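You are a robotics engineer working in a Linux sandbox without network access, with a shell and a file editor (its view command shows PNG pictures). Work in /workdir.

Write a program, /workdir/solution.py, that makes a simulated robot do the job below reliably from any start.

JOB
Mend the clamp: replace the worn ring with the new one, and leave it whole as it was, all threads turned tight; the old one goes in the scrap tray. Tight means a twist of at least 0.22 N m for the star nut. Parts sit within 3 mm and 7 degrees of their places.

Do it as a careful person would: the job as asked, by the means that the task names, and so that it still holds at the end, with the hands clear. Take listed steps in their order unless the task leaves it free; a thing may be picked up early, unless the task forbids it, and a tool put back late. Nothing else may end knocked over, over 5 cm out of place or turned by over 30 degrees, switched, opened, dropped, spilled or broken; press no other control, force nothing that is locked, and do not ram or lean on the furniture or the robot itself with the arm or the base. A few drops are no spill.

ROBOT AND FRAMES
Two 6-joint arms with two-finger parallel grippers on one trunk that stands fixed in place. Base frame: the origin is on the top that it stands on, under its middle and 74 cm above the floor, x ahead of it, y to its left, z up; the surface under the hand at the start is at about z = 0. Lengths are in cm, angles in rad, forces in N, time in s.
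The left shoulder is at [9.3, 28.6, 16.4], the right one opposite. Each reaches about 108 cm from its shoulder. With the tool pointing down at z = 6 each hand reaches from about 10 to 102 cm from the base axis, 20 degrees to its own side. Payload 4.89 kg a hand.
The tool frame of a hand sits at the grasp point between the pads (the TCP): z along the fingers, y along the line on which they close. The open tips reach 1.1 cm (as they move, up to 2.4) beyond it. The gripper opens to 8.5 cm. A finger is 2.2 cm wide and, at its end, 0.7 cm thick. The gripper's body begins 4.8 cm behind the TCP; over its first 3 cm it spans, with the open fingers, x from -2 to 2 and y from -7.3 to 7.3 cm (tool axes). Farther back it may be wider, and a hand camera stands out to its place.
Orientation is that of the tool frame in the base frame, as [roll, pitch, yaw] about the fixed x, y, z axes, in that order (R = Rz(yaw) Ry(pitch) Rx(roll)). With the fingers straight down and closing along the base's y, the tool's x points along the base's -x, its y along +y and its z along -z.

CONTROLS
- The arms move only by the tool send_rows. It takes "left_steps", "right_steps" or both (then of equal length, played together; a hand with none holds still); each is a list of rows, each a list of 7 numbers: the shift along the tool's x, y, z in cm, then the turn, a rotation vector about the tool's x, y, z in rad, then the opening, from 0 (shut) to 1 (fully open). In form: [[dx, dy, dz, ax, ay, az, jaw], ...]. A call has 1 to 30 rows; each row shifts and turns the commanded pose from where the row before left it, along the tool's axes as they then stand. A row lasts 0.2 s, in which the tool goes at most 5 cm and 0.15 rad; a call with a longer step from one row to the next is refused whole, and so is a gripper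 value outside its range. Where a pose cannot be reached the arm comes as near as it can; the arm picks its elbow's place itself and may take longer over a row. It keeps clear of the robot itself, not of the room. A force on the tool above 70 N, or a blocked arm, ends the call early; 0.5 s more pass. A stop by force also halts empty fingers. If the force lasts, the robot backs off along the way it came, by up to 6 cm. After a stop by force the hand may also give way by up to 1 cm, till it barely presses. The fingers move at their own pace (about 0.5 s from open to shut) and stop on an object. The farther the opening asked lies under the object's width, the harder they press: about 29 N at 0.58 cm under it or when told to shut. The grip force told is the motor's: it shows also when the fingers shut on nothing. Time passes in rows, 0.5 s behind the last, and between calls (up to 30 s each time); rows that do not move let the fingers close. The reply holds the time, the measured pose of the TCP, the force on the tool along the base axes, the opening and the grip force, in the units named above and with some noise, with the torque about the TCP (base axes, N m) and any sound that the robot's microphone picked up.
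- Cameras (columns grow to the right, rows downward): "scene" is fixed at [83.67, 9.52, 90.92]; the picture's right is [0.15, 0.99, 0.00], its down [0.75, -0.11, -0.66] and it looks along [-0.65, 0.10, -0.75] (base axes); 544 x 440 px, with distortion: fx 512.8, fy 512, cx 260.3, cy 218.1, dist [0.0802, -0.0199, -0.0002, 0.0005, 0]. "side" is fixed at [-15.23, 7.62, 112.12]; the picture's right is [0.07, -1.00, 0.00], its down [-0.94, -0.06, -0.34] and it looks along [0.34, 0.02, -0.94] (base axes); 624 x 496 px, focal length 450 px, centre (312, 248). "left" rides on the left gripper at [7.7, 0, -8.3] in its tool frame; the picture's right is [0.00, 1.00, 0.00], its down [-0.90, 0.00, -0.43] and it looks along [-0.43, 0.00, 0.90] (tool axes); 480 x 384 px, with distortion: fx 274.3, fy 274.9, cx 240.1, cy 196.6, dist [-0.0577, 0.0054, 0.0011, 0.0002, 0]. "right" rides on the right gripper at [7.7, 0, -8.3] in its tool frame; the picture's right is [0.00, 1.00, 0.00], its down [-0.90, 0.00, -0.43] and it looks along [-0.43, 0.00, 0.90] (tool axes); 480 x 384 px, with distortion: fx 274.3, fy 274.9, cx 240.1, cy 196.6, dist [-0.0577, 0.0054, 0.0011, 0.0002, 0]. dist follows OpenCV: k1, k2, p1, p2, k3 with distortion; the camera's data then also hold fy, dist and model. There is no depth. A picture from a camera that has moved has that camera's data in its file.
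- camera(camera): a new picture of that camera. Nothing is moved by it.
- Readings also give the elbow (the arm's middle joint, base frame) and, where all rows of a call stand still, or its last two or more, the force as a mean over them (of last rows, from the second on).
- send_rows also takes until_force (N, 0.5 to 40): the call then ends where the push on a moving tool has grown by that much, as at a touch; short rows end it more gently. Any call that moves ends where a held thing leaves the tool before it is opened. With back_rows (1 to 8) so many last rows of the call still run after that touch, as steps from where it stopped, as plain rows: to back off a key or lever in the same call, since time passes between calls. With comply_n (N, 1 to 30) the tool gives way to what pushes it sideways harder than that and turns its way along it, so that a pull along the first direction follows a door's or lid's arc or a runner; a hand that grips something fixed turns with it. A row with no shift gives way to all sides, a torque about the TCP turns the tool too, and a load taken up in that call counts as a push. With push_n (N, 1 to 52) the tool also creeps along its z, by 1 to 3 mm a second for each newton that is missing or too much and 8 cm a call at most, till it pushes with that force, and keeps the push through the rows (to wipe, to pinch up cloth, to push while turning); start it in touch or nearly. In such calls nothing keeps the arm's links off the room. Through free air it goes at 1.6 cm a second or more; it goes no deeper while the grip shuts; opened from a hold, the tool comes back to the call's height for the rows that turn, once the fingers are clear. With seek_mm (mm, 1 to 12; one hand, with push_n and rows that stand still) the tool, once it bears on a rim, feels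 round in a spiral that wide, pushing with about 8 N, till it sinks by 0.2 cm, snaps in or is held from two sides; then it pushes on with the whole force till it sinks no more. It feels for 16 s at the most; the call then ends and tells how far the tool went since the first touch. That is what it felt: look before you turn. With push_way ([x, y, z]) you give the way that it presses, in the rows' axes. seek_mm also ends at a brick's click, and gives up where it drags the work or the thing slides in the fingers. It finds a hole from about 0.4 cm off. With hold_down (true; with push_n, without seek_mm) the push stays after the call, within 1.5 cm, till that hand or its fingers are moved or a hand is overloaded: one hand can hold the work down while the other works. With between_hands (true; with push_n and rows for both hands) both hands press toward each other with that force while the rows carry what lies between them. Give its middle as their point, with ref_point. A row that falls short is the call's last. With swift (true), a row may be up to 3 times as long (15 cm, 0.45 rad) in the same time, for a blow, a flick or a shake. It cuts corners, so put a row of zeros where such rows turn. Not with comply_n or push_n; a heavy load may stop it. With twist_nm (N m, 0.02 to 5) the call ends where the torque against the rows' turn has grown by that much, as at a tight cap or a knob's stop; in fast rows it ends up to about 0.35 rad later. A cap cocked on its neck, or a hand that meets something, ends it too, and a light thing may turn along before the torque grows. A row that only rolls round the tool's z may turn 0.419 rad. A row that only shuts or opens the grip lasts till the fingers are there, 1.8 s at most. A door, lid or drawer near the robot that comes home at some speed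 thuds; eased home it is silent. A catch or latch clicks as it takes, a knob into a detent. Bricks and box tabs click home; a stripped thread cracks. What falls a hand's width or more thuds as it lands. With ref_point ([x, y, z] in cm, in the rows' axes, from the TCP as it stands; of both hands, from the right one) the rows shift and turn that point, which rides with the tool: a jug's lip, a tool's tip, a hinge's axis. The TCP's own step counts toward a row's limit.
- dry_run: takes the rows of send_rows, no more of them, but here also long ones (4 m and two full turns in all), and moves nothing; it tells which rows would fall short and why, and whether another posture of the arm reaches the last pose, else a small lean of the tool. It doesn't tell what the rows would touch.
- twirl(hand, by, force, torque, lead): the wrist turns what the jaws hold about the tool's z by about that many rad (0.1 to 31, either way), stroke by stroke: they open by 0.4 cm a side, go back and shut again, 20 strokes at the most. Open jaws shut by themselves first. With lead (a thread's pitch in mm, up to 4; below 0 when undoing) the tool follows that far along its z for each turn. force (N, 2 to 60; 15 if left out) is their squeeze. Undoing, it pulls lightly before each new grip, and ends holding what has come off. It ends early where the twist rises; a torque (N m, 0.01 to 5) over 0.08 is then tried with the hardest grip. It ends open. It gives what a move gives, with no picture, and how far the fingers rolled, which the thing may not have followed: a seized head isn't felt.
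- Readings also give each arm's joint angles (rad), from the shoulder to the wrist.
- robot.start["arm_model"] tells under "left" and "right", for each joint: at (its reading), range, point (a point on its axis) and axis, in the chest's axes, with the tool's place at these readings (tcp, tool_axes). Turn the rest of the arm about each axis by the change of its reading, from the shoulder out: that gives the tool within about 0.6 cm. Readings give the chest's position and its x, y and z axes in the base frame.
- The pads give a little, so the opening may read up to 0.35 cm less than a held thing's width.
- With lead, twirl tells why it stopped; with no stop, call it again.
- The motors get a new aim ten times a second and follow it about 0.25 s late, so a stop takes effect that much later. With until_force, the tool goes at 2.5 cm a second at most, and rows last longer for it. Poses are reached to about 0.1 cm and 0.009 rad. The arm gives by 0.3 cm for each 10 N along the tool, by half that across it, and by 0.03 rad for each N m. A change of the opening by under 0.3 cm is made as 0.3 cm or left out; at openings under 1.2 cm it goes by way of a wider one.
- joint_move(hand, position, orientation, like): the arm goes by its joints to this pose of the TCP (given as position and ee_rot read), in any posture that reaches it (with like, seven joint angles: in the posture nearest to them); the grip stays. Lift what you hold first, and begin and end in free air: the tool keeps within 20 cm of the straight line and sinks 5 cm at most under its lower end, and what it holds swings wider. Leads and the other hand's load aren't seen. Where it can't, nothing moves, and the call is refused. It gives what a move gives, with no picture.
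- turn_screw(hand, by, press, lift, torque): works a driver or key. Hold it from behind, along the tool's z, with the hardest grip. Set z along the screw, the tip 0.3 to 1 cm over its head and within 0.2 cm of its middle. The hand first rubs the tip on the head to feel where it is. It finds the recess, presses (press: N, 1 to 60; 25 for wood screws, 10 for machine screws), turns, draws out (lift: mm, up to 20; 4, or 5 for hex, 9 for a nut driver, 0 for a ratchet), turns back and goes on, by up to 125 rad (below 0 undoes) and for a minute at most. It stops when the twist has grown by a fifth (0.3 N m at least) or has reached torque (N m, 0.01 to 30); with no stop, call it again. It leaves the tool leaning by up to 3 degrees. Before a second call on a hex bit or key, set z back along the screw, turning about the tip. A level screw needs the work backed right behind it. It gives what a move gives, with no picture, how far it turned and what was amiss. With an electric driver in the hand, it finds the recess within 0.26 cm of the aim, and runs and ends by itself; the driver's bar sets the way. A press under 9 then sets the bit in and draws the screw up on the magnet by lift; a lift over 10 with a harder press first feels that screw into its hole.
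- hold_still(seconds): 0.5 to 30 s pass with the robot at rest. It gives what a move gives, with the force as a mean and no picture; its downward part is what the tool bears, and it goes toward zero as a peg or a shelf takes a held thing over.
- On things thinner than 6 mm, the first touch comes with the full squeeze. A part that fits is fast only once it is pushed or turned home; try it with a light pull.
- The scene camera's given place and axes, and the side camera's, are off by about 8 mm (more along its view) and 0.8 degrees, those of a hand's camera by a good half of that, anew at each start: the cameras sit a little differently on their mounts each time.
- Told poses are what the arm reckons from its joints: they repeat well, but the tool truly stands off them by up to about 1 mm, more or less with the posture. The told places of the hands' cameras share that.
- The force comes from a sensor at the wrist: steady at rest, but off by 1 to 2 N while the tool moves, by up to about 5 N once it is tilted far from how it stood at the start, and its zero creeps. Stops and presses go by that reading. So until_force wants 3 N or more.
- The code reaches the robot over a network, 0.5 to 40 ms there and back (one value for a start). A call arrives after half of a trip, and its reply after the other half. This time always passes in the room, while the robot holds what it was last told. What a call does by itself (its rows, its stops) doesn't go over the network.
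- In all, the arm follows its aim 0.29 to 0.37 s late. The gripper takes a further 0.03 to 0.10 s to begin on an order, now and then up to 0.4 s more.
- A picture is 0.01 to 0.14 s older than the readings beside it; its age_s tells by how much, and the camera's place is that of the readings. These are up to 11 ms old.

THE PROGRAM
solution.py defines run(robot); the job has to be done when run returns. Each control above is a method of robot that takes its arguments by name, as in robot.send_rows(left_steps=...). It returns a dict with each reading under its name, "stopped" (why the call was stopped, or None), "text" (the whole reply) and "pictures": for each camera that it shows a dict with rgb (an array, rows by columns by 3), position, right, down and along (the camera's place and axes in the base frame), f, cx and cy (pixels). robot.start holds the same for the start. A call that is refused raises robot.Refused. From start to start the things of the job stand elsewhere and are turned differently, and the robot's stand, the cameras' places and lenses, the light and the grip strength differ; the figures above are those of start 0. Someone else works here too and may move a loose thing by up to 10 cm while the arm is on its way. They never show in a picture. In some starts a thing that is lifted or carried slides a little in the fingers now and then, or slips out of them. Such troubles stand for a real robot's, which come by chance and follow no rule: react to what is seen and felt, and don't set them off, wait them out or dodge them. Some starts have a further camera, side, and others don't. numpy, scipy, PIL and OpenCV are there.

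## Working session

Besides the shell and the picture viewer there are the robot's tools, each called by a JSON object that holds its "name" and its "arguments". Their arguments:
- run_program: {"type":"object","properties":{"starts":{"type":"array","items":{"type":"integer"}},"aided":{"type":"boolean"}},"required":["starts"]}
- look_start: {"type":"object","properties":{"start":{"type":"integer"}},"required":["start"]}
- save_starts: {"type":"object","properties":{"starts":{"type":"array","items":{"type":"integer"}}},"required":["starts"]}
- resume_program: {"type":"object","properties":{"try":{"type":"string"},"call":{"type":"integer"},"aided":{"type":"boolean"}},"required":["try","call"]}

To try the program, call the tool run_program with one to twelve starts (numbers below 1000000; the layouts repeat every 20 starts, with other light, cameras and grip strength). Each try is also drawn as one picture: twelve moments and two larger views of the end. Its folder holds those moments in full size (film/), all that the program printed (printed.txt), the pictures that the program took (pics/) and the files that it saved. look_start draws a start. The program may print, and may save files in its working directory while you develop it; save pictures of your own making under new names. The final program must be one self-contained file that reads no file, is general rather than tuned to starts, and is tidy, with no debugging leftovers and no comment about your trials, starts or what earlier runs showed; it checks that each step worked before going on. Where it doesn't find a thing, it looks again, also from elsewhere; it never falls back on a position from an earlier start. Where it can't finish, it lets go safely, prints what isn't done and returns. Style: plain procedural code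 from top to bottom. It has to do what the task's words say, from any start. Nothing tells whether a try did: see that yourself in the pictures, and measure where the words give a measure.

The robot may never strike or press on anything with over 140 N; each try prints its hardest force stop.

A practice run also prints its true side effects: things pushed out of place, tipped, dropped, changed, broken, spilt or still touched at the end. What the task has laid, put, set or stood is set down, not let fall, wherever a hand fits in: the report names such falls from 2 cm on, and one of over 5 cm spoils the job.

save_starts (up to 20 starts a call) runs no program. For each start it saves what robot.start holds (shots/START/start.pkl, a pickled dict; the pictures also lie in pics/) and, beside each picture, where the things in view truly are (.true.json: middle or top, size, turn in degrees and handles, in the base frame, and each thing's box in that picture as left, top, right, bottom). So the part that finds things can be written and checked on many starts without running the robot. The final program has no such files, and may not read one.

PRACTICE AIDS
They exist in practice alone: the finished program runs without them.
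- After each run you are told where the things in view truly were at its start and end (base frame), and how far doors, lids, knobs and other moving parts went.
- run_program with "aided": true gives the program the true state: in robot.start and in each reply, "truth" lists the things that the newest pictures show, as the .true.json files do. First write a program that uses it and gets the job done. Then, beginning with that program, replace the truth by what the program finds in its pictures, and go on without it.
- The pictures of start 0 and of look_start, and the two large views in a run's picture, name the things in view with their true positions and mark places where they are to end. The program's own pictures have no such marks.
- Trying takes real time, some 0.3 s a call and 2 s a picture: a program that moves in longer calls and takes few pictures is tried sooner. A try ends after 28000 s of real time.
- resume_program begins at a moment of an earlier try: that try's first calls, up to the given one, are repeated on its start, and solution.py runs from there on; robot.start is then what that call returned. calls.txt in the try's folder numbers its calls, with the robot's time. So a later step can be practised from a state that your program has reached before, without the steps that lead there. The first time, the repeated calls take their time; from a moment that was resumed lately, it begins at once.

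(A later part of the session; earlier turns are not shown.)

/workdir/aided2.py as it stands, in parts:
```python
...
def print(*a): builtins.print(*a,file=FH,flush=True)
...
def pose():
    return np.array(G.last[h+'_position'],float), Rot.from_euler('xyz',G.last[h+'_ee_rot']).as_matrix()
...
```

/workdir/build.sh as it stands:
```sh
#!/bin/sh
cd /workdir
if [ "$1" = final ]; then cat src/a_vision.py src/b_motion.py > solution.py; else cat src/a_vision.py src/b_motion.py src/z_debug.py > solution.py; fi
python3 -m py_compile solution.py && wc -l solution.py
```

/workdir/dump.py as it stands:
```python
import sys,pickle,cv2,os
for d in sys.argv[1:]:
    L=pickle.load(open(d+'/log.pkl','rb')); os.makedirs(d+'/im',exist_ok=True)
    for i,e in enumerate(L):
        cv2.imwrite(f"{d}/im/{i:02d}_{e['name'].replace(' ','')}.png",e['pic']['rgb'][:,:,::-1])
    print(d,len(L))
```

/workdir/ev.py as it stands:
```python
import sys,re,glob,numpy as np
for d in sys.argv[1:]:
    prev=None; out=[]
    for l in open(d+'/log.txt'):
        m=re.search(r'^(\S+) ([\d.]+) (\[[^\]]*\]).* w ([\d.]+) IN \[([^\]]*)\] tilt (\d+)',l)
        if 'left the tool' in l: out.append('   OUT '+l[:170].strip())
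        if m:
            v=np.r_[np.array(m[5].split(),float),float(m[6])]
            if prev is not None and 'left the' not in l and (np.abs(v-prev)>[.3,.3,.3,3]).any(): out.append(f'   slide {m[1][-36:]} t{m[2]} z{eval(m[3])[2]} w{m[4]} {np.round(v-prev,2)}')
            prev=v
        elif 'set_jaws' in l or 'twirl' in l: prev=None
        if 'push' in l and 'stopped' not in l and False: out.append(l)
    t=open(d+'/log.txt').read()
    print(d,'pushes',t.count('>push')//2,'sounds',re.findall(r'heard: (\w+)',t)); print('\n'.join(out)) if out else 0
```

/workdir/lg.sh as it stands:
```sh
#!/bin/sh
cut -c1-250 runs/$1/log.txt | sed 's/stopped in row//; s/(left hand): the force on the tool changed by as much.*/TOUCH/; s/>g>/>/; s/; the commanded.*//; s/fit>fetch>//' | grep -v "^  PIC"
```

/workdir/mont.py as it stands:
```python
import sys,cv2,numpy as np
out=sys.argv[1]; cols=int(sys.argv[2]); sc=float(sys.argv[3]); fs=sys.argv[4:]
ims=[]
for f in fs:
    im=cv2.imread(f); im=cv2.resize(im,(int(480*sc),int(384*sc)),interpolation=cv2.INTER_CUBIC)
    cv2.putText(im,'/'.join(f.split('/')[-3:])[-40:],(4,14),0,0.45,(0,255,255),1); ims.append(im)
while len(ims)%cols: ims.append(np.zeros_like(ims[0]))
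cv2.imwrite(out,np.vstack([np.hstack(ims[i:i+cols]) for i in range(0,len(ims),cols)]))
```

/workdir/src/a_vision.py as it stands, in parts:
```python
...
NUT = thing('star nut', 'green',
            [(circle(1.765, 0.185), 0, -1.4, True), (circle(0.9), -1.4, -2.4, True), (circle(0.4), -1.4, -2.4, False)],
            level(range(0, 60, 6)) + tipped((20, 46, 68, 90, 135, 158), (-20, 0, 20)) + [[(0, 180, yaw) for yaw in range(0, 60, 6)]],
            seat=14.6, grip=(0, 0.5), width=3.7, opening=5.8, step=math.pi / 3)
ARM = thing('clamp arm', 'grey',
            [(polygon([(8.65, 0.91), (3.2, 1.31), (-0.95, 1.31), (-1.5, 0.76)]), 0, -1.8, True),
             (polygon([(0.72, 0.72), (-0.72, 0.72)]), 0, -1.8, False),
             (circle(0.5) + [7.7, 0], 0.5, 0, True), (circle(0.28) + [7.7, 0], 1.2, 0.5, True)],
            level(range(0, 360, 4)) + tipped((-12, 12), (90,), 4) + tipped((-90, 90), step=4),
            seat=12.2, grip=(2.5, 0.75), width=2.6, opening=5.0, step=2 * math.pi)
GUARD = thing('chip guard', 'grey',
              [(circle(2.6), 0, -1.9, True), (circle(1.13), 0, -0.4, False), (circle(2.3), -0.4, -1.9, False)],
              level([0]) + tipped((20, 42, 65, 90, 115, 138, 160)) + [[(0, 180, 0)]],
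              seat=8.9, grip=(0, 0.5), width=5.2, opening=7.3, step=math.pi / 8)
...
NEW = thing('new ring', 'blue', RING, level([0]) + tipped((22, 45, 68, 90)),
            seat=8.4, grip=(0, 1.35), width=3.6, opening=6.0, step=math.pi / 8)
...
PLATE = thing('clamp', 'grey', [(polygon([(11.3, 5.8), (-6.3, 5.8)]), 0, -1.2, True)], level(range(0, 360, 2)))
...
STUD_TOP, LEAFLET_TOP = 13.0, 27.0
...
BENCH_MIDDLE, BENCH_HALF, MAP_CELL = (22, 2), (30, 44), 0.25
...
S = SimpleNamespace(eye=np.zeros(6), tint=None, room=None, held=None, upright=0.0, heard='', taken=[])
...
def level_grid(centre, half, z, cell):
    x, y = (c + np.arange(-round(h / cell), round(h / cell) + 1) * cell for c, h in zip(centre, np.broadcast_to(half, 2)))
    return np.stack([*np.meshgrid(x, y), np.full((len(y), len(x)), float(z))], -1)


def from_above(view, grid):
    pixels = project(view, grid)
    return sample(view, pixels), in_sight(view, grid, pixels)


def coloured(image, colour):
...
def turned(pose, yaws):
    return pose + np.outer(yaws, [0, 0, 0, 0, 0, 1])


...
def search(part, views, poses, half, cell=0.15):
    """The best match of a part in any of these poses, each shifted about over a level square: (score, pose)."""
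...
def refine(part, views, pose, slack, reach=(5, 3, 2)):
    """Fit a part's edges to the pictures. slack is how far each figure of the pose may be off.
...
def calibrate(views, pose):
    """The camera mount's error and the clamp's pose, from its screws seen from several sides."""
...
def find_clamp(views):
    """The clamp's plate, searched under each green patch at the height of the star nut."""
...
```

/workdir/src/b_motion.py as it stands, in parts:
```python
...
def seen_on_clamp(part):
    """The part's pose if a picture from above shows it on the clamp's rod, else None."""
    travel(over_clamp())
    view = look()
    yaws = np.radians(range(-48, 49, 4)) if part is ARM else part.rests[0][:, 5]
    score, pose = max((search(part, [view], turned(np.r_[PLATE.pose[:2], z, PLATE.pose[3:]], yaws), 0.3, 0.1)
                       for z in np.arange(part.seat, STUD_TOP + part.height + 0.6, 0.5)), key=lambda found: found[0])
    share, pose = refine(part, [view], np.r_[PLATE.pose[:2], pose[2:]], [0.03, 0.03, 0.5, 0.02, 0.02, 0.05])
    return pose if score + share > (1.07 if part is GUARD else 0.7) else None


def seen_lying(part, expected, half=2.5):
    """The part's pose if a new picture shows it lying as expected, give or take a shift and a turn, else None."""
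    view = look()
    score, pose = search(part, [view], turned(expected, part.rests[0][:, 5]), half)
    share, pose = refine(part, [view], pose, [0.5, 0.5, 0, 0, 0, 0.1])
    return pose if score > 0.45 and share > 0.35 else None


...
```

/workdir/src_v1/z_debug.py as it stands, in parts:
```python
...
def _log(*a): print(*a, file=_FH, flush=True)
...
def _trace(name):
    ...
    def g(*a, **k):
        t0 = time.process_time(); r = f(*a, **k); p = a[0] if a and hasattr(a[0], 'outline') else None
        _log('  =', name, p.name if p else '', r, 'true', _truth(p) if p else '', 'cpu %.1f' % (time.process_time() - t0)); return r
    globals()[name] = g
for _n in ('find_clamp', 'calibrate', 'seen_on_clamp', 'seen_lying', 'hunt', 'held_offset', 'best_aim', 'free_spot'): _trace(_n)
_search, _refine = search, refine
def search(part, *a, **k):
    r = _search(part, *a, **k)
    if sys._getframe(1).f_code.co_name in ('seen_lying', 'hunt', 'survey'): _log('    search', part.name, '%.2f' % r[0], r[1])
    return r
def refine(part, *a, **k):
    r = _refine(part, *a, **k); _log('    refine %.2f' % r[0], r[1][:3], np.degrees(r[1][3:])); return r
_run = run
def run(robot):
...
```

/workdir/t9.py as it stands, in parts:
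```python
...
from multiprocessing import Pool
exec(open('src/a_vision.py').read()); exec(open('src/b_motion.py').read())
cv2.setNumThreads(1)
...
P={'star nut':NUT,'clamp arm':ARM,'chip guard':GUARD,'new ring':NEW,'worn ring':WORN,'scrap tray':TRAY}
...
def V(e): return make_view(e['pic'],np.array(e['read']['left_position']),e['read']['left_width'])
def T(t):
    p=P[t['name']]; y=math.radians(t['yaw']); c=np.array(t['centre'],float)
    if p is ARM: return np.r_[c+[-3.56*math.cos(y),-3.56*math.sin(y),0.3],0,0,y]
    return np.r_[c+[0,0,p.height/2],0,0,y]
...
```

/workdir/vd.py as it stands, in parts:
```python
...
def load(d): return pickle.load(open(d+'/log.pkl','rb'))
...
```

```bash
cd /workdir && cat > t13.py <<'E'
from t9 import *
import t9
ds=sorted(glob.glob('runs/018_start4*')+glob.glob('runs/022_start5*'))
def f(d):
    out=[]; L=pickle.load(open(d+'/log.pkl','rb')); S.tint=None; S.eye=np.zeros(6); S.room=None
    vs=[V(e) for e in L[:9]]; tr={t['name']:t for e in L[:9] for t in e['truth']}
    PLATE.pose=find_clamp(vs[:3]); S.eye,PLATE.pose=calibrate(vs[3:],PLATE.pose)
    for i,e in enumerate(L[9:60],9):
        tr.update({t['name']:t for t in e['truth']}); v=V(e)
        if 'seen_on_clamp' in e['name']:
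            on={k:abs(T(t)[:2]-PLATE.pose[:2]).max()<1 and t['centre'][2]>6 for k,t in tr.items() if k in P}
            if on.get('new ring') and not on.get('chip guard'):
                p=NEW; r=[search(p, [v], turned(np.r_[PLATE.pose[:2], z, PLATE.pose[3:]], [0]), 0.3, 0.1) for z in np.arange(p.seat, STUD_TOP + p.height + 0.6, 0.5)]
                q=[refine(p, [v], np.r_[PLATE.pose[:2], x[2:]], [0.03, 0.03, 0.5, 0.02, 0.02, 0.05]) for s,x in r[:4]]
                out.append(f"{d} {i} {tr['new ring']['centre']} {np.array([s for s,x in r[:5]])} {np.array([[a,b[2]-p.seat] for a,b in q]).ravel()}")
    return out
for o in Pool(2).map(f,ds): print('\n'.join(o))
E
python3 t13.py
```

```text
runs/018_start41 19 [27.5, -2.0, 7.7] [0.54 0.56 0.5  0.4  0.38] [ 0.61 -0.15  0.59 -0.16  0.43  0.73  0.39  1.88]

runs/018_start43 19 [27.6, 13.0, 7.7] [0.54 0.57 0.52 0.44 0.39] [ 0.63 -0.21  0.63 -0.18  0.4   0.77  0.28  1.69]

runs/018_start46 23 [27.4, 13.0, 7.7] [0.59 0.59 0.5  0.39 0.4 ] [ 0.51 -0.23  0.51 -0.17  0.39  0.66  0.38  1.84]
runs/018_start47 19 [27.5, -2.0, 7.7] [0.53 0.57 0.55 0.43 0.34] [ 0.6  -0.08  0.54  0.02  0.39  0.82  0.31  1.56]
runs/018_start48 19 [22.6, 8.0, 7.7] [0.56 0.58 0.55 0.47 0.39] [ 0.63 -0.09  0.65 -0.03  0.43  0.81  0.43  1.23]
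runs/018_start49 25 [22.5, 3.0, 7.7] [0.56 0.56 0.57 0.46 0.45] [ 0.54 -0.14  0.57 -0.07  0.45  0.73  0.34  1.4 ]
runs/022_start53 23 [22.5, 8.0, 7.7] [0.58 0.62 0.57 0.46 0.4 ] [ 0.61 -0.03  0.62  0.03  0.51  0.12  0.38  1.42]
runs/022_start55 19 [22.4, 13.0, 7.7] [0.56 0.56 0.55 0.43 0.41] [ 0.49 -0.19  0.46 -0.1   0.49  0.86  0.36  1.84]
runs/022_start55 23 [22.4, 13.0, 7.7] [0.56 0.58 0.52 0.42 0.39] [ 0.56 -0.24  0.49 -0.14  0.45  0.71  0.38  1.89]
runs/022_start55 51 [22.4, 13.0, 7.7] [0.55 0.55 0.5  0.4  0.37] [ 0.54 -0.24  0.5  -0.09  0.48  0.64  0.43  1.85]
runs/022_start56 23 [27.5, 3.0, 7.7] [0.5  0.54 0.5  0.42 0.38] [ 0.51 -0.11  0.47  0.03  0.36  0.88  0.41  1.96]
runs/022_start57 19 [27.5, -2.1, 7.7] [0.6  0.59 0.55 0.48 0.4 ] [0.6  0.01 0.63 0.08 0.59 0.13 0.4  1.39]
runs/022_start57 23 [27.5, -2.1, 7.7] [0.61 0.61 0.56 0.48 0.42] [0.63 0.03 0.57 0.07 0.6  0.11 0.27 1.66]
runs/022_start58 23 [22.5, 8.0, 7.7] [0.5  0.52 0.52 0.36 0.38] [ 0.54 -0.28  0.5  -0.11  0.4   0.87  0.33  1.79]
runs/022_start59 19 [27.5, 8.0, 7.7] [0.57 0.6  0.58 0.42 0.35] [ 0.55 -0.11  0.61 -0.04  0.33  0.55  0.31  1.88]
```

```bash
cd /workdir && python3 - <<'E'
p='src/b_motion.py'; s=open(p).read()
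a=s.index("    score, pose = max((search(part, [view], turned(np.r_[PLATE.pose[:2], z")
b=s.index("def seen_lying")
s=s[:a]+'''    best = (1.1 if part is GUARD else 0.75, None)
    for z in np.arange(part.seat, STUD_TOP + part.height + 0.6, 0.5):
        score, pose = search(part, [view], turned(np.r_[PLATE.pose[:2], z, PLATE.pose[3:]], yaws), 0.3, 0.1)
        share, pose = refine(part, [view], np.r_[PLATE.pose[:2], pose[2:]], [0.03, 0.03, 0.5, 0.02, 0.02, 0.05])
        match = score + share - 0.1 * (pose[2] > part.seat + 0.35)
        if match > best[0]:
            best = (match, pose)
    return best[1]


'''+s[b:]
open(p,'w').write(s)
E
cat > t13.py <<'E'
from t9 import *
ds=sorted(glob.glob('runs/018_start*')+glob.glob('runs/022_start*'))
def f(d):
    out=[]; L=pickle.load(open(d+'/log.pkl','rb')); S.tint=None; S.eye=np.zeros(6); S.room=None
    vs=[V(e) for e in L[:9]]; tr={t['name']:t for e in L[:9] for t in e['truth']}
    PLATE.pose=find_clamp(vs[:3]); S.eye,PLATE.pose=calibrate(vs[3:],PLATE.pose)
    for i,e in enumerate(L[9:60],9):
        tr.update({t['name']:t for t in e['truth']}); v=V(e)
        if 'seen_on_clamp' in e['name']:
            on={k:abs(T(t)[:2]-PLATE.pose[:2]).max()<1 and t['centre'][2]>6 for k,t in tr.items() if k in P}
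            order=['new ring','chip guard','clamp arm','star nut']
            if on.get('worn ring'): order[0]='worn ring'
            top=max([j for j,k in enumerate(order) if on.get(k)],default=-1)
            for j,k in [(j,order[j]) for j in (top,top+1) if 0<=j<4]+([(9,'worn ring')] if top<=0 and order[0]!='worn ring' else []):
                part=P[k]; view=v; yaws = np.radians(range(-48, 49, 4)) if part is ARM else part.rests[0][:, 5]; best=(0,None); t0=time.time()
                for z in np.arange(part.seat, STUD_TOP + part.height + 0.6, 0.5):
                    score, pose = search(part, [view], turned(np.r_[PLATE.pose[:2], z, PLATE.pose[3:]], yaws), 0.3, 0.1)
                    share, pose = refine(part, [view], np.r_[PLATE.pose[:2], pose[2:]], [0.03, 0.03, 0.5, 0.02, 0.02, 0.05])
                    match = score + share - 0.1 * (pose[2] > part.seat + 0.35)
                    if match > best[0]: best = (match, pose)
                out.append((('on ' if j==top else 'off ')+k,d,best[0],best[1][2]-part.seat,time.time()-t0))
    return out
R={}
for o in Pool(2).map(f,ds):
    for r in o: R.setdefault(r[0],[]).append(r[2:])
for k,v in sorted(R.items()):
    v=np.array(v); print(f'{k:24}',len(v),'min',v.min(0),'mean',v.mean(0),'max',v.max(0))
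E
timeout 570 python3 t13.py
```

```text
off chip guard           23 min [ 0.79 -0.33  0.38] mean [ 0.83 -0.03  0.41] max [0.92 0.28 0.44]
off clamp arm            20 min [ 0.31 -0.25  0.93] mean [ 0.38 -0.05  0.96] max [0.46 0.17 1.01]
off star nut             18 min [ 0.12 -0.1   0.11] mean [0.19 0.03 0.12] max [0.26 0.29 0.13]
off worn ring            23 min [ 0.49 -0.28  0.34] mean [ 0.58 -0.12  0.36] max [0.65 0.08 0.37]
on chip guard            20 min [ 1.21 -0.09  0.36] mean [ 1.27 -0.04  0.38] max [1.3  0.04 0.4 ]
on clamp arm             18 min [ 1.26 -0.05  0.91] mean [1.33 0.01 0.95] max [1.39 0.13 0.98]
on new ring              23 min [ 1.01 -0.28  0.34] mean [ 1.13 -0.12  0.36] max [1.24 0.08 0.38]
on star nut              18 min [ 1.34 -0.05  0.1 ] mean [1.52 0.   0.11] max [1.7  0.08 0.12]
```

```bash
cd /workdir && python3 - <<'E'
p='src/z_debug.py'; s=open(p).read()
s=s.replace("'held_offset', 'best_aim', 'free_spot')","'held_offset', 'best_aim', 'free_spot', 'examine', 'search_bench')")
s=s.replace("in ('seen_lying', 'hunt', 'survey')","in ('seen_lying', 'how_it_lies')")
s=s.replace("""    r = _refine(part, *a, **k); _log(""","""    r = _refine(part, *a, **k)
    if sys._getframe(1).f_code.co_name not in ('seen_on_clamp', 'held_offset'): _log(""")
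s=s.replace("np.degrees(r[1][3:])); return r","np.degrees(r[1][3:]))\n    return r")
s=s.replace("_log('  =', name, p.name if p else '', r,","_log('  =', name, p.name if p else '', r[:2] if name == 'search_bench' else r,")
open(p,'w').write(s)
E
./build.sh
```

```text
1155 solution.py
```

{"name": "run_program", "arguments": {"starts": [45,1,60,55], "aided": true}}

```text
start 45: the program ran to its end; ended at 682 s after 195 calls; force stops 0; side effects: none; picture: runs/025_start45/film.png
truly, at the start (base frame, cm): new ring middle [1.3, 10.0, 0.7], turned 144.0 degrees; clamp arm middle [17.5, -0.6, 11.9], turned -90.0 degrees; chip guard middle [17.5, 3.0, 8.0], turned -90.0 degrees; star nut middle [17.5, 3.0, 13.4], turned -90.0 degrees; swing scrap top [16.5, -21.0, 0.4], turned -90.0 degrees; leaflet middle [49.3, 4.0, 13.3], turned -95.0 degrees; leaflet middle [80.1, 2.0, 13.3], turned 90.0 degrees
truly, at the end (base frame, cm): new ring middle [17.5, 3.0, 7.7], turned -171.0 degrees; clamp arm middle [17.5, -0.5, 11.9], turned -90.0 degrees; chip guard middle [17.5, 3.0, 8.0], turned -92.0 degrees; star nut middle [17.5, 3.0, 13.4], turned 94.0 degrees; worn ring middle [16.5, -20.9, 1.1], turned -90.0 degrees; swing scrap top [16.5, -21.0, 0.4], turned -90.0 degrees; leaflet middle [49.3, 4.0, 13.3], turned -95.0 degrees; scrap tray middle [16.5, -21.0, 1.5], turned -90.0 degrees
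The clamp is mended.

start 1: the program ran to its end; ended at 263 s after 118 calls; force stops 0; side effects: none; picture: runs/025_start1/film.png
truly, at the start (base frame, cm): new ring middle [16.9, -0.5, 0.7], turned 6.0 degrees; clamp arm middle [27.5, -5.6, 11.9], turned -90.0 degrees; chip guard middle [27.5, -2.0, 8.0], turned -90.0 degrees; star nut middle [27.5, -2.0, 13.4], turned -90.0 degrees; swing scrap top [26.5, -26.0, 0.4], turned -90.0 degrees; leaflet middle [52.0, -1.5, 13.3], turned -86.0 degrees; scrap tray middle [26.5, -26.0, 1.5], turned -90.0 degrees
truly, at the end (base frame, cm): new ring middle [16.9, -0.5, 0.7], turned 6.0 degrees; clamp arm middle [27.5, -5.6, 11.9], turned -90.0 degrees; chip guard middle [27.5, -2.0, 8.0], turned -90.0 degrees; star nut middle [27.5, -2.0, 13.4], turned -90.0 degrees; swing scrap top [26.5, -26.0, 0.4], turned -90.0 degrees; leaflet middle [52.0, -1.5, 13.3], turned -86.0 degrees
Trying again: the clamp, the tray and the new ring were not all found
Trying again: the clamp, the tray and the new ring were not all found
Trying again: the clamp, the tray and the new ring were not all found
Trying again: the clamp, the tray and the new ring were not all found
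Trying again: the clamp, the tray and the new ring were not all found
Stopped: the clamp, the tray and the new ring were not all found. Not done: find the things, unscrew the star nut, take off the clamp arm, take off the chip guard, put the worn ring in the scrap tray, fit the new ring, press the chip guard on, fit the clamp arm, screw the star nut tight.

start 60: the program ran to its end; ended at 696 s after 195 calls; force stops 0; side effects: none; picture: runs/025_start60/film.png
truly, at the start (base frame, cm): new ring middle [3.7, 14.0, 0.7], turned -11.0 degrees; clamp arm middle [22.5, 4.4, 11.9], turned -90.0 degrees; chip guard middle [22.5, 8.0, 8.0], turned -90.0 degrees; star nut middle [22.5, 8.0, 13.4], turned -90.0 degrees; swing scrap top [21.5, -16.0, 0.4], turned -90.0 degrees; leaflet middle [47.1, 13.9, 13.3], turned -85.0 degrees; leaflet middle [85.1, 7.0, 13.3], turned 90.0 degrees
truly, at the end (base frame, cm): new ring middle [22.5, 8.0, 7.7], turned -35.0 degrees; clamp arm middle [22.5, 4.4, 11.9], turned -90.0 degrees; chip guard middle [22.5, 8.0, 8.0], turned -45.0 degrees; star nut middle [22.5, 8.0, 13.4], turned 87.0 degrees; worn ring middle [21.5, -15.8, 1.1], turned -90.0 degrees; swing scrap top [21.5, -16.0, 0.4], turned -90.0 degrees; leaflet middle [47.1, 13.9, 13.3], turned -85.0 degrees; scrap tray middle [21.5, -16.0, 1.5], turned -90.0 degrees
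The clamp is mended.

start 55: the program ran to its end; ended at 562 s after 550 calls; force stops 0; side effects: none; picture: runs/025_start55/film.png
truly, at the start (base frame, cm): new ring middle [6.8, 6.9, 0.7], turned 162.0 degrees; clamp arm middle [22.5, 9.4, 11.9], turned -90.0 degrees; chip guard middle [22.5, 13.0, 8.0], turned -90.0 degrees; star nut middle [22.5, 13.0, 13.4], turned -90.0 degrees; leaflet middle [50.1, 5.7, 13.3], turned -96.0 degrees
truly, at the end (base frame, cm): new ring middle [6.8, 6.9, 0.7], turned 162.0 degrees; clamp arm middle [22.5, 9.4, 11.9], turned -90.0 degrees; chip guard middle [22.5, 13.0, 8.0], turned -90.0 degrees; star nut middle [33.0, 26.4, 1.2], turned 99.0 degrees; swing scrap top [21.5, -11.0, 0.4], turned -90.0 degrees; leaflet middle [50.1, 5.7, 13.3], turned -96.0 degrees; scrap tray middle [21.5, -11.0, 1.5], turned -90.0 degrees
Trying again: the clamp arm could not be set down
Trying again: the clamp arm could not be set down
Trying again: the clamp arm could not be set down
Trying again: the clamp arm could not be set down
Trying again: the clamp arm could not be set down
Stopped: the clamp arm could not be set down. Not done: take off the clamp arm, take off the chip guard, put the worn ring in the scrap tray, fit the new ring, press the chip guard on, fit the clamp arm, screw the star nut tight.
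```

```bash
cd /workdir && grep "  = " runs/025_start1/log.txt | cut -c1-260 | head -12; echo; ./lg.sh 025_start55 | sed -n 1,110p | cut -c1-200
```

```text
  = find_clamp  None true  cpu 1.3
  = find_clamp  None true  cpu 3.6
  = find_clamp  None true  cpu 1.4
  = find_clamp  None true  cpu 3.6
  = find_clamp  None true  cpu 1.4
  = find_clamp  None true  cpu 3.7
  = find_clamp  None true  cpu 2.8
  = find_clamp  None true  cpu 3.6
  = find_clamp  None true  cpu 2.7
  = find_clamp  None true  cpu 3.9
  = find_clamp  None true  cpu 1.4
  = find_clamp  None true  cpu 3.8

survey>travel 3.5 [34.02, 26.99, 35.93] F [-1.1, -0.1, -0.4] w 8.52  | 
survey>clear_right_hand 7.3 [34.03, 26.98, 35.93] F [-0.8, 0.1, -0.1] w 8.52  | 
survey>look_round>travel 10.4 [27.96, -8.03, 36.0] F [-0.7, 0.7, -0.6] w 8.52  | 
survey>look_round>travel 15.4 [17.93, -0.97, 36.01] F [0.1, -0.2, 0.2] w 8.52  | 
  = find_clamp  [22.3  12.8   1.2   0.    0.   -1.57] true  cpu 1.8
survey>look_round_clamp>travel 22.2 [22.3, 12.86, 35.98] F [-0.4, -0.9, 0.2] w 8.52  | 
survey>look_round_clamp>travel 23.6 [22.39, 12.82, 26.04] F [-0.2, 0.6, 0.4] w 8.52  | 
survey>look_round_clamp 24.5 [22.24, 12.79, 26.04] F [-0.3, 1.0, 0.3] w 8.52  | 
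survey>look_round_clamp 27.5 [22.25, 12.78, 19.06] F [-1.3, -0.2, 0.0] w 8.52  | 
survey>look_round_clamp 30.2 [22.26, 12.78, 19.04] F [0.1, 0.4, 0.8] w 8.52  | 
survey>look_round_clamp 32.8 [22.26, 12.78, 19.01] F [-0.3, 0.0, 0.2] w 8.52  | 
survey>look_round_clamp 35.5 [22.25, 12.8, 19.04] F [-0.8, -0.1, -0.5] w 8.52  | 
survey>look_round_clamp 38.2 [22.27, 12.8, 18.98] F [-1.4, -1.0, 0.1] w 8.52  | 
  = calibrate  (array([-0.17, -0.04,  0.24, -0.  , -0.  , -0.  ]), array([22.52, 12.92,  1.2 ,  0.  ,  0.  , -1.57])) true  cpu 0.6
  = search_bench scrap tray [(0.9531642496585845, array([ 21.5 , -11.25,   3.  ,   0.  ,   0.  ,   1.54])), (0.4450116026460621, array([21.5 , -8.5 ,  3.  ,  0.  ,  0.  ,  1.54]))] true [ 21.5 -11.   
  = search_bench new ring [(0.9143560056885084, array([6.75, 6.75, 1.35, 0.  , 0.  , 0.  ])), (0.04191561310914234, array([-7.  , 15.25,  1.35,  0.  ,  0.  ,  0.  ]))] true [  6.8    6.9    1.38 162. 
take_off>lift_off>travel 58.8 [22.51, 12.93, 17.96] F [-1.2, -1.0, 0.1] w 8.52  | 
take_off>lift_off>release>set_jaws 60.3 [22.51, 12.93, 17.96] F [-1.0, -0.8, 0.0] w 5.84  | 
take_off>lift_off 62.1 [22.56, 12.94, 15.07] F [0.2, 0.2, 0.1] w 5.84  | 
take_off>lift_off>unscrew>twirl 129.8 [22.48, 13.03, 15.43] F [0.2, 0.4, -0.3] w 5.48  | fingers rolled: -16.057 / strokes: 6
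take_off>lift_off>unscrew>centre_on_stud 130.7 [22.56, 12.93, 15.45] F [-0.1, 0.2, -0.2] w 5.48  | 
take_off>lift_off>unscrew>twirl 192.7 [22.48, 12.99, 15.74] F [-0.2, -0.4, -0.1] w 5.48  | fingers rolled: -12.566 / strokes: 5
take_off>lift_off>unscrew>centre_on_stud 193.6 [22.59, 12.94, 15.75] F [-0.7, -0.3, 0.3] w 5.48  | 
take_off>lift_off>unscrew>twirl 239.2 [22.47, 12.96, 16.45] F [-0.6, -1.0, -0.3] w 3.72  | fingers rolled: -9.599 / strokes: 4 / stopped: it has come off its thread and is still held
take_off>lift_off 242.2 [22.47, 12.99, 17.63] F [-1.1, 0.4, -0.4] w 3.72 IN [ 0.   -0.03  1.83] tilt 1 | 
take_off>lift_off>rise 243.1 [22.48, 12.98, 18.05] F [-0.5, -0.9, -0.4] w 3.72 IN [-0.01 -0.03  1.85] tilt 1 | 
  = free_spot star nut (array([33.02, 26.42,  2.4 ,  0.  ,  0.  , -1.57]), array([33.02, 26.42,  2.9 , -1.57,  0.  ])) true [ 22.5  13.   17.4 -60.    1. ] cpu 0.2
take_off>park>travel 249.9 [32.67, 26.0, 18.01] F [-0.9, -0.5, 0.2] w 3.68 IN [0.09 0.03 1.81] tilt 0 | 
take_off>park>travel 250.7 [32.98, 26.42, 18.07] F [-0.7, -0.1, -0.6] w 3.68 IN [0.08 0.01 1.77] tilt 0 | 
take_off>park>set_down 255.8 [32.97, 26.39, 6.91] F [-0.3, -0.4, 0.0] w 3.68 IN [0.1  0.03 1.81] tilt 0 | 
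take_off>park>set_down>feel_down 259.4 [33.06, 26.41, 3.0] F [-0.5, -0.4, 0.6] w 3.68 IN [ 0.08 -0.06  1.8 ] tilt 0 |  16 TOUCH
take_off>park>set_down>feel_down 260.4 [33.05, 26.41, 3.0] F [-0.7, -0.3, 0.2] w 3.68 IN [-0.   -0.05  1.8 ] tilt 1 | 
take_off>park>set_down>release>set_jaws 261.9 [33.05, 26.4, 3.0] F [-0.7, -0.1, 0.3] w 5.8  | 
take_off>park>set_down 263.0 [32.94, 26.44, 8.86] F [-0.1, 0.6, -0.8] w 5.8  | 
    search star nut 0.76 [33.02 26.27  2.4   0.    0.   -1.47]
    refine 0.86 [33.02 26.37  2.4 ] [  0.     0.   -81.38]
  = seen_lying star nut [33.02 26.37  2.4   0.    0.   -1.42] true [33.  26.4  2.4 99.   0. ] cpu 0.1
take_off>park>rise 264.5 [32.93, 26.45, 17.98] F [-0.7, -0.2, -0.1] w 5.8  | 
take_off>lift_off>travel 266.5 [22.56, 10.44, 18.05] F [-0.1, 0.1, 0.6] w 5.8  | 
take_off>lift_off>release>set_jaws 268.0 [22.56, 10.44, 18.05] F [0.0, -0.1, 0.7] w 5.0  | 
take_off>lift_off 270.7 [22.52, 10.45, 12.93] F [-0.2, 0.2, 0.4] w 5.0  | 
take_off>lift_off>shut_on>set_jaws 272.2 [22.51, 10.45, 12.93] F [-0.4, -0.9, 0.6] w 2.6  | 
take_off>lift_off 275.2 [22.51, 10.48, 14.02] F [0.3, -0.6, -3.4] w 2.6 IN [-1.08 -0.01  1.02] tilt 1 | 
take_off>lift_off>rise 277.3 [22.5, 10.5, 18.08] F [-0.4, 0.0, -3.4] w 2.6 IN [-1.1   0.    1.08] tilt 1 | 
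  = free_spot clamp arm (array([36.02, 14.42,  1.8 ,  0.  ,  0.  , -1.57]), array([36.01, 11.92,  2.55, -1.57,  0.  ])) true [ 22.5   13.06  17.3  -90.     0.  ] cpu 0.2
take_off>park>travel 279.3 [36.04, 11.91, 17.97] F [-0.9, -0.1, -3.2] w 2.6 IN [-1.2  -0.03  1.48] tilt 9 | 
take_off>park>set_down 284.5 [35.97, 11.93, 6.61] F [-1.4, 0.3, -3.0] w 2.6 IN [-1.13  0.05  1.51] tilt 10 | 
take_off>park>set_down>feel_down 287.4 [36.06, 11.9, 3.78] F [-0.8, -0.3, -3.1] w 2.6 IN [-1.2  -0.06  1.48] tilt 9 |  12 TOUCH
take_off>park>set_down>feel_down 288.4 [36.06, 11.9, 3.79] F [-0.7, -0.4, -3.0] w 2.6 IN [-1.2   0.04  1.49] tilt 9 | 
  = held_offset clamp arm [-0.    2.5  -0.75] true [ 36.1   14.26   2.6  -90.     9.  ] cpu 0.2
take_off>park>set_down 289.8 [35.91, 11.99, 8.55] F [-0.7, -0.9, -3.1] w 2.6 IN [-1.19 -0.    1.45] tilt 9 | 
  = free_spot clamp arm (array([33.02, -2.08,  1.8 ,  0.  ,  0.  , -1.57]), array([33.01, -4.58,  2.55, -1.57,  0.  ])) true [ 35.9   14.36   7.4  -90.     9.  ] cpu 0.2
take_off>park>travel 291.5 [35.9, 11.91, 18.0] F [-0.6, -0.5, -3.9] w 2.6 IN [-1.21  0.01  1.5 ] tilt 9 | 
take_off>park>travel 293.1 [22.58, 12.89, 20.01] F [-0.1, -0.3, -3.8] w 2.6 IN [-1.19  0.03  1.51] tilt 9 | 
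take_off>park>travel 295.2 [33.03, -4.62, 17.97] F [-0.4, 0.2, -4.0] w 2.6 IN [-1.18 -0.02  1.47] tilt 9 | 
take_off>park>set_down 300.4 [33.01, -4.61, 6.6] F [-0.3, -0.3, -2.9] w 2.6 IN [-1.19 -0.02  1.5 ] tilt 9 | 
take_off>park>set_down>feel_down 303.3 [33.03, -4.62, 3.76] F [-0.2, 0.3, -2.8] w 2.6 IN [-1.18 -0.03  1.46] tilt 9 |  12 TOUCH
take_off>park>set_down>feel_down 304.3 [33.03, -4.62, 3.76] F [-0.4, 0.5, -3.1] w 2.6 IN [-1.18 -0.03  1.46] tilt 9 | 
  = held_offset clamp arm [-0.01  2.5  -0.75] true [ 33.    -2.24   2.6  -90.     9.  ] cpu 0.4
take_off>park>set_down 305.8 [32.97, -4.55, 8.57] F [-0.7, 0.2, -3.7] w 2.6 IN [-1.15  0.04  1.47] tilt 9 | 
  = free_spot clamp arm (array([  9.02, -12.58,   1.8 ,   0.  ,   0.  ,  -1.57]), array([  9.01, -15.08,   2.55,  -1.57,   0.  ])) true [ 33.    -2.14   7.4  -90.     9.  ] cpu 0.4
take_off>park>travel 307.6 [32.94, -4.52, 17.94] F [-0.1, 0.1, -3.9] w 2.6 IN [-1.18  0.07  1.44] tilt 9 | 
take_off>park>travel 309.7 [22.53, 12.91, 19.97] F [-0.1, 0.0, -3.5] w 2.6 IN [-1.12 -0.02  1.46] tilt 10 | 
take_off>park>travel 312.5 [8.97, -15.09, 17.98] F [-1.3, -0.4, -3.0] w 2.6 IN [-1.21  0.02  1.58] tilt 12 | 
take_off>park>set_down 317.8 [9.04, -15.13, 6.67] F [-0.2, -0.6, -3.5] w 2.6 IN [-1.17  0.05  1.67] tilt 12 | 
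take_off>park>set_down>feel_down 320.4 [9.01, -15.11, 4.15] F [-0.3, -0.2, -2.1] w 2.6 IN [-1.19  0.08  1.65] tilt 12 |  11 TOUCH
take_off>park>set_down>feel_down 321.4 [9.01, -15.11, 4.18] F [-0.6, 0.1, -2.3] w 2.6 IN [-1.19  0.1   1.68] tilt 12 | 
  = held_offset clamp arm [ 0.01  2.5  -0.75] true [  9.1  -12.74   2.8  -90.    12.  ] cpu 0.3
take_off>park>set_down 322.8 [9.02, -15.09, 8.54] F [0.0, 0.4, -4.0] w 2.6 IN [-1.21  0.09  1.64] tilt 12 | 
free_the_hand 324.2 [9.02, -15.1, 8.53] F [-0.2, 0.2, -3.8] w 2.6 IN [-1.2   0.09  1.63] tilt 12 | 
free_the_hand>rise 327.7 [9.05, -14.98, 18.02] F [-0.2, -0.1, -3.0] w 2.6 IN [-1.22  0.05  1.62] tilt 12 | 
  = free_spot clamp arm (array([36.02, 38.42,  1.8 ,  0.  ,  0.  , -0.77]), array([37.8 , 36.68,  2.55, -0.77,  0.  ])) true [  9.1  -12.64  16.7  -90.    12.  ] cpu 0.4
free_the_hand>park>travel 330.9 [22.35, 13.02, 19.94] F [-1.1, -0.1, -3.3] w 2.6 IN [-1.21  0.04  1.65] tilt 12 | 
free_the_hand>park>travel 333.6 [37.75, 36.76, 17.87] F [-0.3, -0.8, -3.5] w 2.6 IN [-1.21 -0.02  1.67] tilt 12 | 
free_the_hand>park>set_down 338.8 [37.72, 36.75, 6.55] F [-0.2, -0.6, -3.0] w 2.6 IN [-1.22  0.    1.65] tilt 12 | 
free_the_hand>park>set_down>feel_down 341.4 [37.74, 36.77, 4.1] F [-0.4, 0.4, -2.8] w 2.6 IN [-1.22 -0.03  1.6 ] tilt 11 |  11 TOUCH
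free_the_hand>park>set_down>feel_down 342.4 [37.73, 36.77, 4.11] F [-0.5, 0.3, -2.6] w 2.6 IN [-1.23 -0.02  1.61] tilt 11 | 
  = held_offset clamp arm [-1.8   1.74 -0.75] true [ 36.04  38.37   2.8  -44.    11.  ] cpu 0.3
free_the_hand>park>set_down 343.7 [37.79, 36.62, 8.58] F [-1.0, 0.3, -3.7] w 2.6 IN [-1.16 -0.01  1.58] tilt 11 | 
  = free_spot clamp arm (array([-4.48, 14.42,  1.8 ,  0.  ,  0.  , -2.37]), array([-6.28, 12.69,  2.55, -2.37,  0.  ])) true [ 36.08  38.32   7.3  -45.    11.  ] cpu 0.3
free_the_hand>park>travel 345.5 [37.77, 36.59, 18.02] F [-0.8, -0.2, -3.9] w 2.6 IN [-1.15  0.02  1.52] tilt 11 | 
free_the_hand>park>travel 348.1 [22.54, 12.92, 19.97] F [-0.5, 0.0, -3.0] w 2.6 IN [-1.22 -0.04  1.57] tilt 11 | 
free_the_hand>park>travel 350.8 [-6.25, 12.74, 17.99] F [-1.1, -0.4, -3.9] w 2.6 IN [-1.19  0.02  1.59] tilt 11 | 
free_the_hand>park>set_down 356.0 [-6.27, 12.71, 6.6] F [-0.7, 0.3, -3.1] w 2.6 IN [-1.16  0.01  1.6 ] tilt 11 | 
free_the_hand>park>set_down>feel_down 358.7 [-6.26, 12.73, 4.0] F [-0.4, 0.0, -3.2] w 2.6 IN [-1.18  0.    1.6 ] tilt 11 |  11 TOUCH
free_the_hand>park>set_down>feel_down 359.7 [-6.27, 12.72, 4.0] F [-0.6, 0.2, -3.1] w 2.6 IN [-1.17  0.    1.6 ] tilt 11 | 
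  = held_offset clamp arm [ 1.74  1.68 -0.59] true [  -4.54   14.37    2.7  -136.     11.  ] cpu 0.2
free_the_hand>park>set_down 360.9 [-6.3, 12.67, 8.56] F [-0.9, 0.1, -3.5] w 2.6 IN [-1.18  0.07  1.56] tilt 11 | 
  = free_spot clamp arm (array([ 33.02, -17.08,   1.8 ,   0.  ,   0.  ,  -1.57]), array([ 33.01, -19.58,   2.55,  -1.57,   0.  ])) true [  -4.54   14.37    7.3  -136.     11.  ] cpu 0.3
free_the_hand>park>travel 362.7 [-6.31, 12.65, 17.98] F [-0.6, -0.1, -3.8] w 2.6 IN [-1.23 -0.    1.58] tilt 11 | 
free_the_hand>park>travel 365.4 [22.59, 12.76, 20.0] F [-1.0, -0.4, -2.7] w 2.6 IN [-1.16  0.02  1.6 ] tilt 11 | 
free_the_hand>park>travel 368.4 [32.86, -19.79, 17.96] F [-0.8, 0.4, -4.0] w 2.6 IN [-1.21  0.05  1.56] tilt 11 | 
free_the_hand>park>set_down 373.6 [32.93, -19.64, 6.62] F [-0.5, -0.5, -3.2] w 2.6 IN [-1.16  0.08  1.62] tilt 11 | 
free_the_hand>park>set_down>feel_down 376.4 [32.94, -19.64, 3.97] F [-0.7, 0.2, -2.6] w 2.6 IN [-1.16  0.07  1.57] tilt 11 |  11 TOUCH
free_the_hand>park>set_down>feel_down 377.4 [32.94, -19.65, 3.97] F [-0.8, 0.1, -2.9] w 2.6 IN [-1.15  0.07  1.57] tilt 11 | 
  = held_offset clamp arm [ 0.02  2.5  -0.75] true [ 33.   -17.24   2.7  -90.    11.  ] cpu 0.3
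free_the_hand>park>set_down 378.8 [33.11, -19.54, 8.62] F [-0.9, 0.6, -4.1] w 2.6 IN [-1.16 -0.01  1.62] tilt 11 | 
free_the_hand 380.3 [33.07, -19.55, 8.63] F [-1.0, 0.2, -3.4] w 2.6 IN [-1.15  0.03  1.63] tilt 11 | 
free_the_hand>rise 383.7 [33.09, -19.51, 17.95] F [-1.2, -0.4, -3.6] w 2.6 IN [-1.19  0.01  1.55] tilt 10 | 
  = free_spot clamp arm (array([12.02, 14.42,  1.8 ,  0.  ,  0.  , -1.57]), array([12.01, 11.92,  2.55, -1.57,  0.  ])) true [ 33.1  -17.14  16.6  -90.    10.  ] cpu 0.4
free_the_hand>park>travel 387.1 [22.57, 12.89, 19.96] F [-0.7, -0.7, -3.1] w 2.6 IN [-1.19  0.04  1.56] tilt 11 | 
free_the_hand>park>travel 388.6 [12.03, 11.97, 18.06] F [-0.7, -0.2, -3.0] w 2.6 IN [-1.17  0.07  1.56] tilt 10 | 
free_the_hand>park>set_down 393.8 [12.08, 11.97, 6.55] F [-0.2, 0.0, -3.2] w 2.6 IN [-1.17  0.02  1.55] tilt 10 | 
free_the_hand>park>set_down>feel_down 396.5 [12.1, 11.96, 3.97] F [0.5, -0.1, -3.1] w 2.6 IN [-1.16  0.    1.47] tilt 9 |  11 TOUCH
free_the_hand>park>set_down>feel_down 397.5 [12.11, 11.97, 3.99] F [0.4, -0.1, -3.2] w 2.6 IN [-1.17 -0.01  1.49] tilt 9 | 
  = held_offset clamp arm [-0.    2.5  -0.75] true [ 12.1   14.36   2.8  -90.     9.  ] cpu 0.4
free_the_hand>park>set_down 398.9 [11.96, 11.89, 8.46] F [-0.6, -0.3, -3.5] w 2.6 IN [-1.2   0.04  1.55] tilt 9 | 
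  = free_spot clamp arm (array([52.52, 39.92,  1.8 ,  0.  ,  0.  , -1.57]), array([52.51, 37.42,  2.55, -1.57,  0.  ])) true [ 12.    14.26   7.2  -90.     9.  ] cpu 0.4
free_the_hand>park>travel 400.8 [11.96, 11.88, 18.0] F [-1.7, 0.9, -4.0] w 2.6 IN [-1.18  0.05  1.5 ] tilt 9 | 
free_the_hand>park>travel 402.4 [22.44, 12.89, 19.99] F [-0.7, -0.3, -3.2] w 2.6 IN [-1.19  0.06  1.49] tilt 9 | 
```

```bash
cd /workdir && python3 ev.py runs/01[5-8]_* runs/022_* runs/025_* | grep -E "slide|OUT" | cut -c1-150 | head -70; python3 dump.py runs/025_start1 >/dev/null; ls runs/025_start1/im | head -9; python3 mont.py v/m.png 3 1 runs/025_start1/im/0[0-5]*
```

```text
   OUT go t 251.7 [17.46, 3.04, 17.51] F [-0.9, -0.1, -0.1] w 0.53 g 4.2 IN chip guard [-0.04 -0.01  9.41] yaw 359 tilt 0 | stopped in row 8 (left han
   OUT fit>snap_guard 396.6 [22.52, 7.97, 11.53] F [0.9, -0.3, 0.2] w 2.81  | stopped in row 3 (left hand): the held thing left the tool; the commande
   OUT fit>fetch>pick_up>rise 375.8 [29.55, 16.06, 18.01] F [-0.6, -0.1, 0.1] w 0.0 IN [ 3.05  3.36 17.01] tilt 0 | heard: thud / stopped in row 8 (le
   OUT fit>fetch>pick_up>rise 371.8 [39.64, 11.9, 12.02] F [0.0, 0.0, -0.5] w 0.0 IN [ 0.09 -3.68 11.01] tilt 0 | stopped in row 6 (left hand): the he
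   slide take_off>park>set_down>feel_down t236.4 z4.39 w3.6 [ 0.   -0.03  1.37 -1.  ]
   OUT fit>snap_guard 394.4 [27.58, 12.95, 12.1] F [0.2, 0.0, -0.3] w 2.76  | stopped in row 4 (left hand): the held thing left the tool; the commande
   OUT fit>snap_guard 417.6 [27.6, 12.9, 12.14] F [0.2, 1.0, -0.1] w 2.79  | stopped in row 4 (left hand): the held thing left the tool; the commanded
   OUT fit>fetch>pick_up>rise 394.6 [34.52, 20.33, 10.7] F [-0.4, 0.4, -0.5] w 0.0 IN [-0.6  -0.43  9.2 ] tilt 0 | stopped in row 5 (left hand): the h
   slide take_off>lift_off>rise t276.4 z18.04 w5.24 [0.   0.03 0.89 0.  ]
   OUT fit>fetch>pick_up>rise 366.0 [17.53, 9.91, 10.55] F [0.1, 0.0, -0.8] w 0.0 IN [-0.   -0.04  9.55] tilt 0 | stopped in row 5 (left hand): the he
   OUT fit>snap_guard 416.8 [27.54, -2.01, 12.22] F [-0.2, 0.1, -0.4] w 2.81  | stopped in row 4 (left hand): the held thing left the tool; the comman
   slide etch>pick_up>park>set_down>feel_down t445.3 z3.57 w2.59 [-0.09 -0.05  0.22  4.  ]
   slide etch>pick_up>park>set_down>feel_down t550.2 z3.2 w2.59 [-0.08  0.02  0.23  4.  ]
   OUT fit>snap_guard 370.4 [27.47, -2.0, 11.34] F [-0.2, 0.0, -0.1] w 2.8  | stopped in row 4 (left hand): the held thing left the tool; the commande
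   OUT fit>snap_guard 386.0 [27.55, 13.0, 12.18] F [0.2, -0.3, 0.2] w 2.8  | stopped in row 4 (left hand): the held thing left the tool; the commanded
   slide take_off>park>travel t279.3 z17.97 w2.6 [-0.1  -0.03  0.4   8.  ]
   OUT fit>snap_guard 434.6 [22.5, 7.91, 12.21] F [0.2, 0.1, -0.6] w 2.81  | head pan, tilt: [-0.176, 1.251] / stopped in row 4 (left hand): the held 
00_survey_look_round_look.png
01_survey_look_round_look.png
02_survey_look_round_look.png
03_survey_look_round_look.png
04_survey_look_round_look.png
05_survey_look_round_look.png
06_survey_look_round_look.png
07_survey_look_round_look.png
08_survey_look_round_look.png
```

View /workdir/v/m.png

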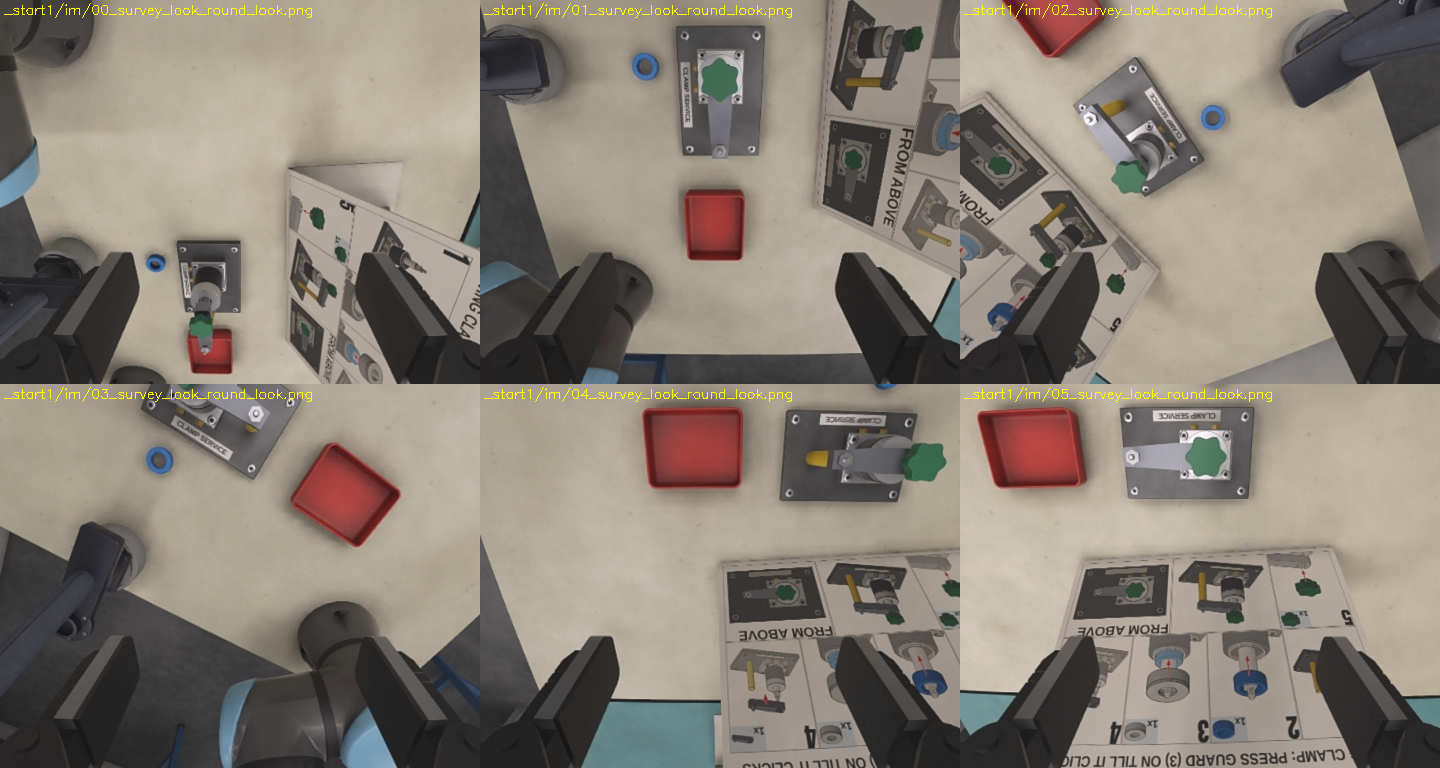

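```bash
cd /workdir && cat > t14.py <<'E'
from t9 import *
d=sys.argv[1]
L=pickle.load(open(d+'/log.pkl','rb')); S.tint=None
vs=[V(e) for e in L[:3]]; print(S.tint)
tr={t['name']:t for e in L[:9] for t in e['truth']}; c=tr['star nut']['centre']
grid = level_grid(BENCH_MIDDLE, BENCH_HALF, NUT.seat, 0.3); ims=[]
for v in vs:
    im,seen=from_above(v,grid); ims.append((coloured(im,'green')&seen)*200+seen*50)
    print(search(PLATE,[v],turned(np.r_[c[:2],1.2,0,0,0],PLATE.rests[0][:,5]),1.8,0.3))
    im,seen=from_above(v,level_grid(np.array(c[:2])+[4.5,-5],0.5,1.2,0.3)); print(im.mean((0,1)),coloured(im,'grey').mean())
print(search(PLATE,vs,turned(np.r_[c[:2],1.2,0,0,0],PLATE.rests[0][:,5]),1.8,0.3))
for v in vs: ims.append(cv2.resize(coloured(v.image,'grey').astype(np.uint8)*255,(368,295))[:ims[0].shape[0]]) if 0 else 0
cv2.imwrite('v/m.png',np.hstack([coloured(v.image,'grey').astype(np.uint8)*255 for v in vs]))
E
python3 t14.py runs/025_start1
```

```text
[ 0.07  0.01 -0.08]
(0.7051173448562622, array([27.8 , -2.  ,  1.2 ,  0.  ,  0.  , -1.54]))
[4.44 4.47 4.57] 1.0
(0.49995526671409607, array([29.3 , -2.  ,  1.2 ,  0.  ,  0.  , -1.57]))
[4.53 4.56 4.66] 1.0
(0.553629994392395, array([26.  , -2.  ,  1.2 ,  0.  ,  0.  , -1.57]))
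[5.17 5.21 5.36] 1.0
(0.4806727965672811, array([27.5 , -2.  ,  1.2 ,  0.  ,  0.  , -1.61]))
```

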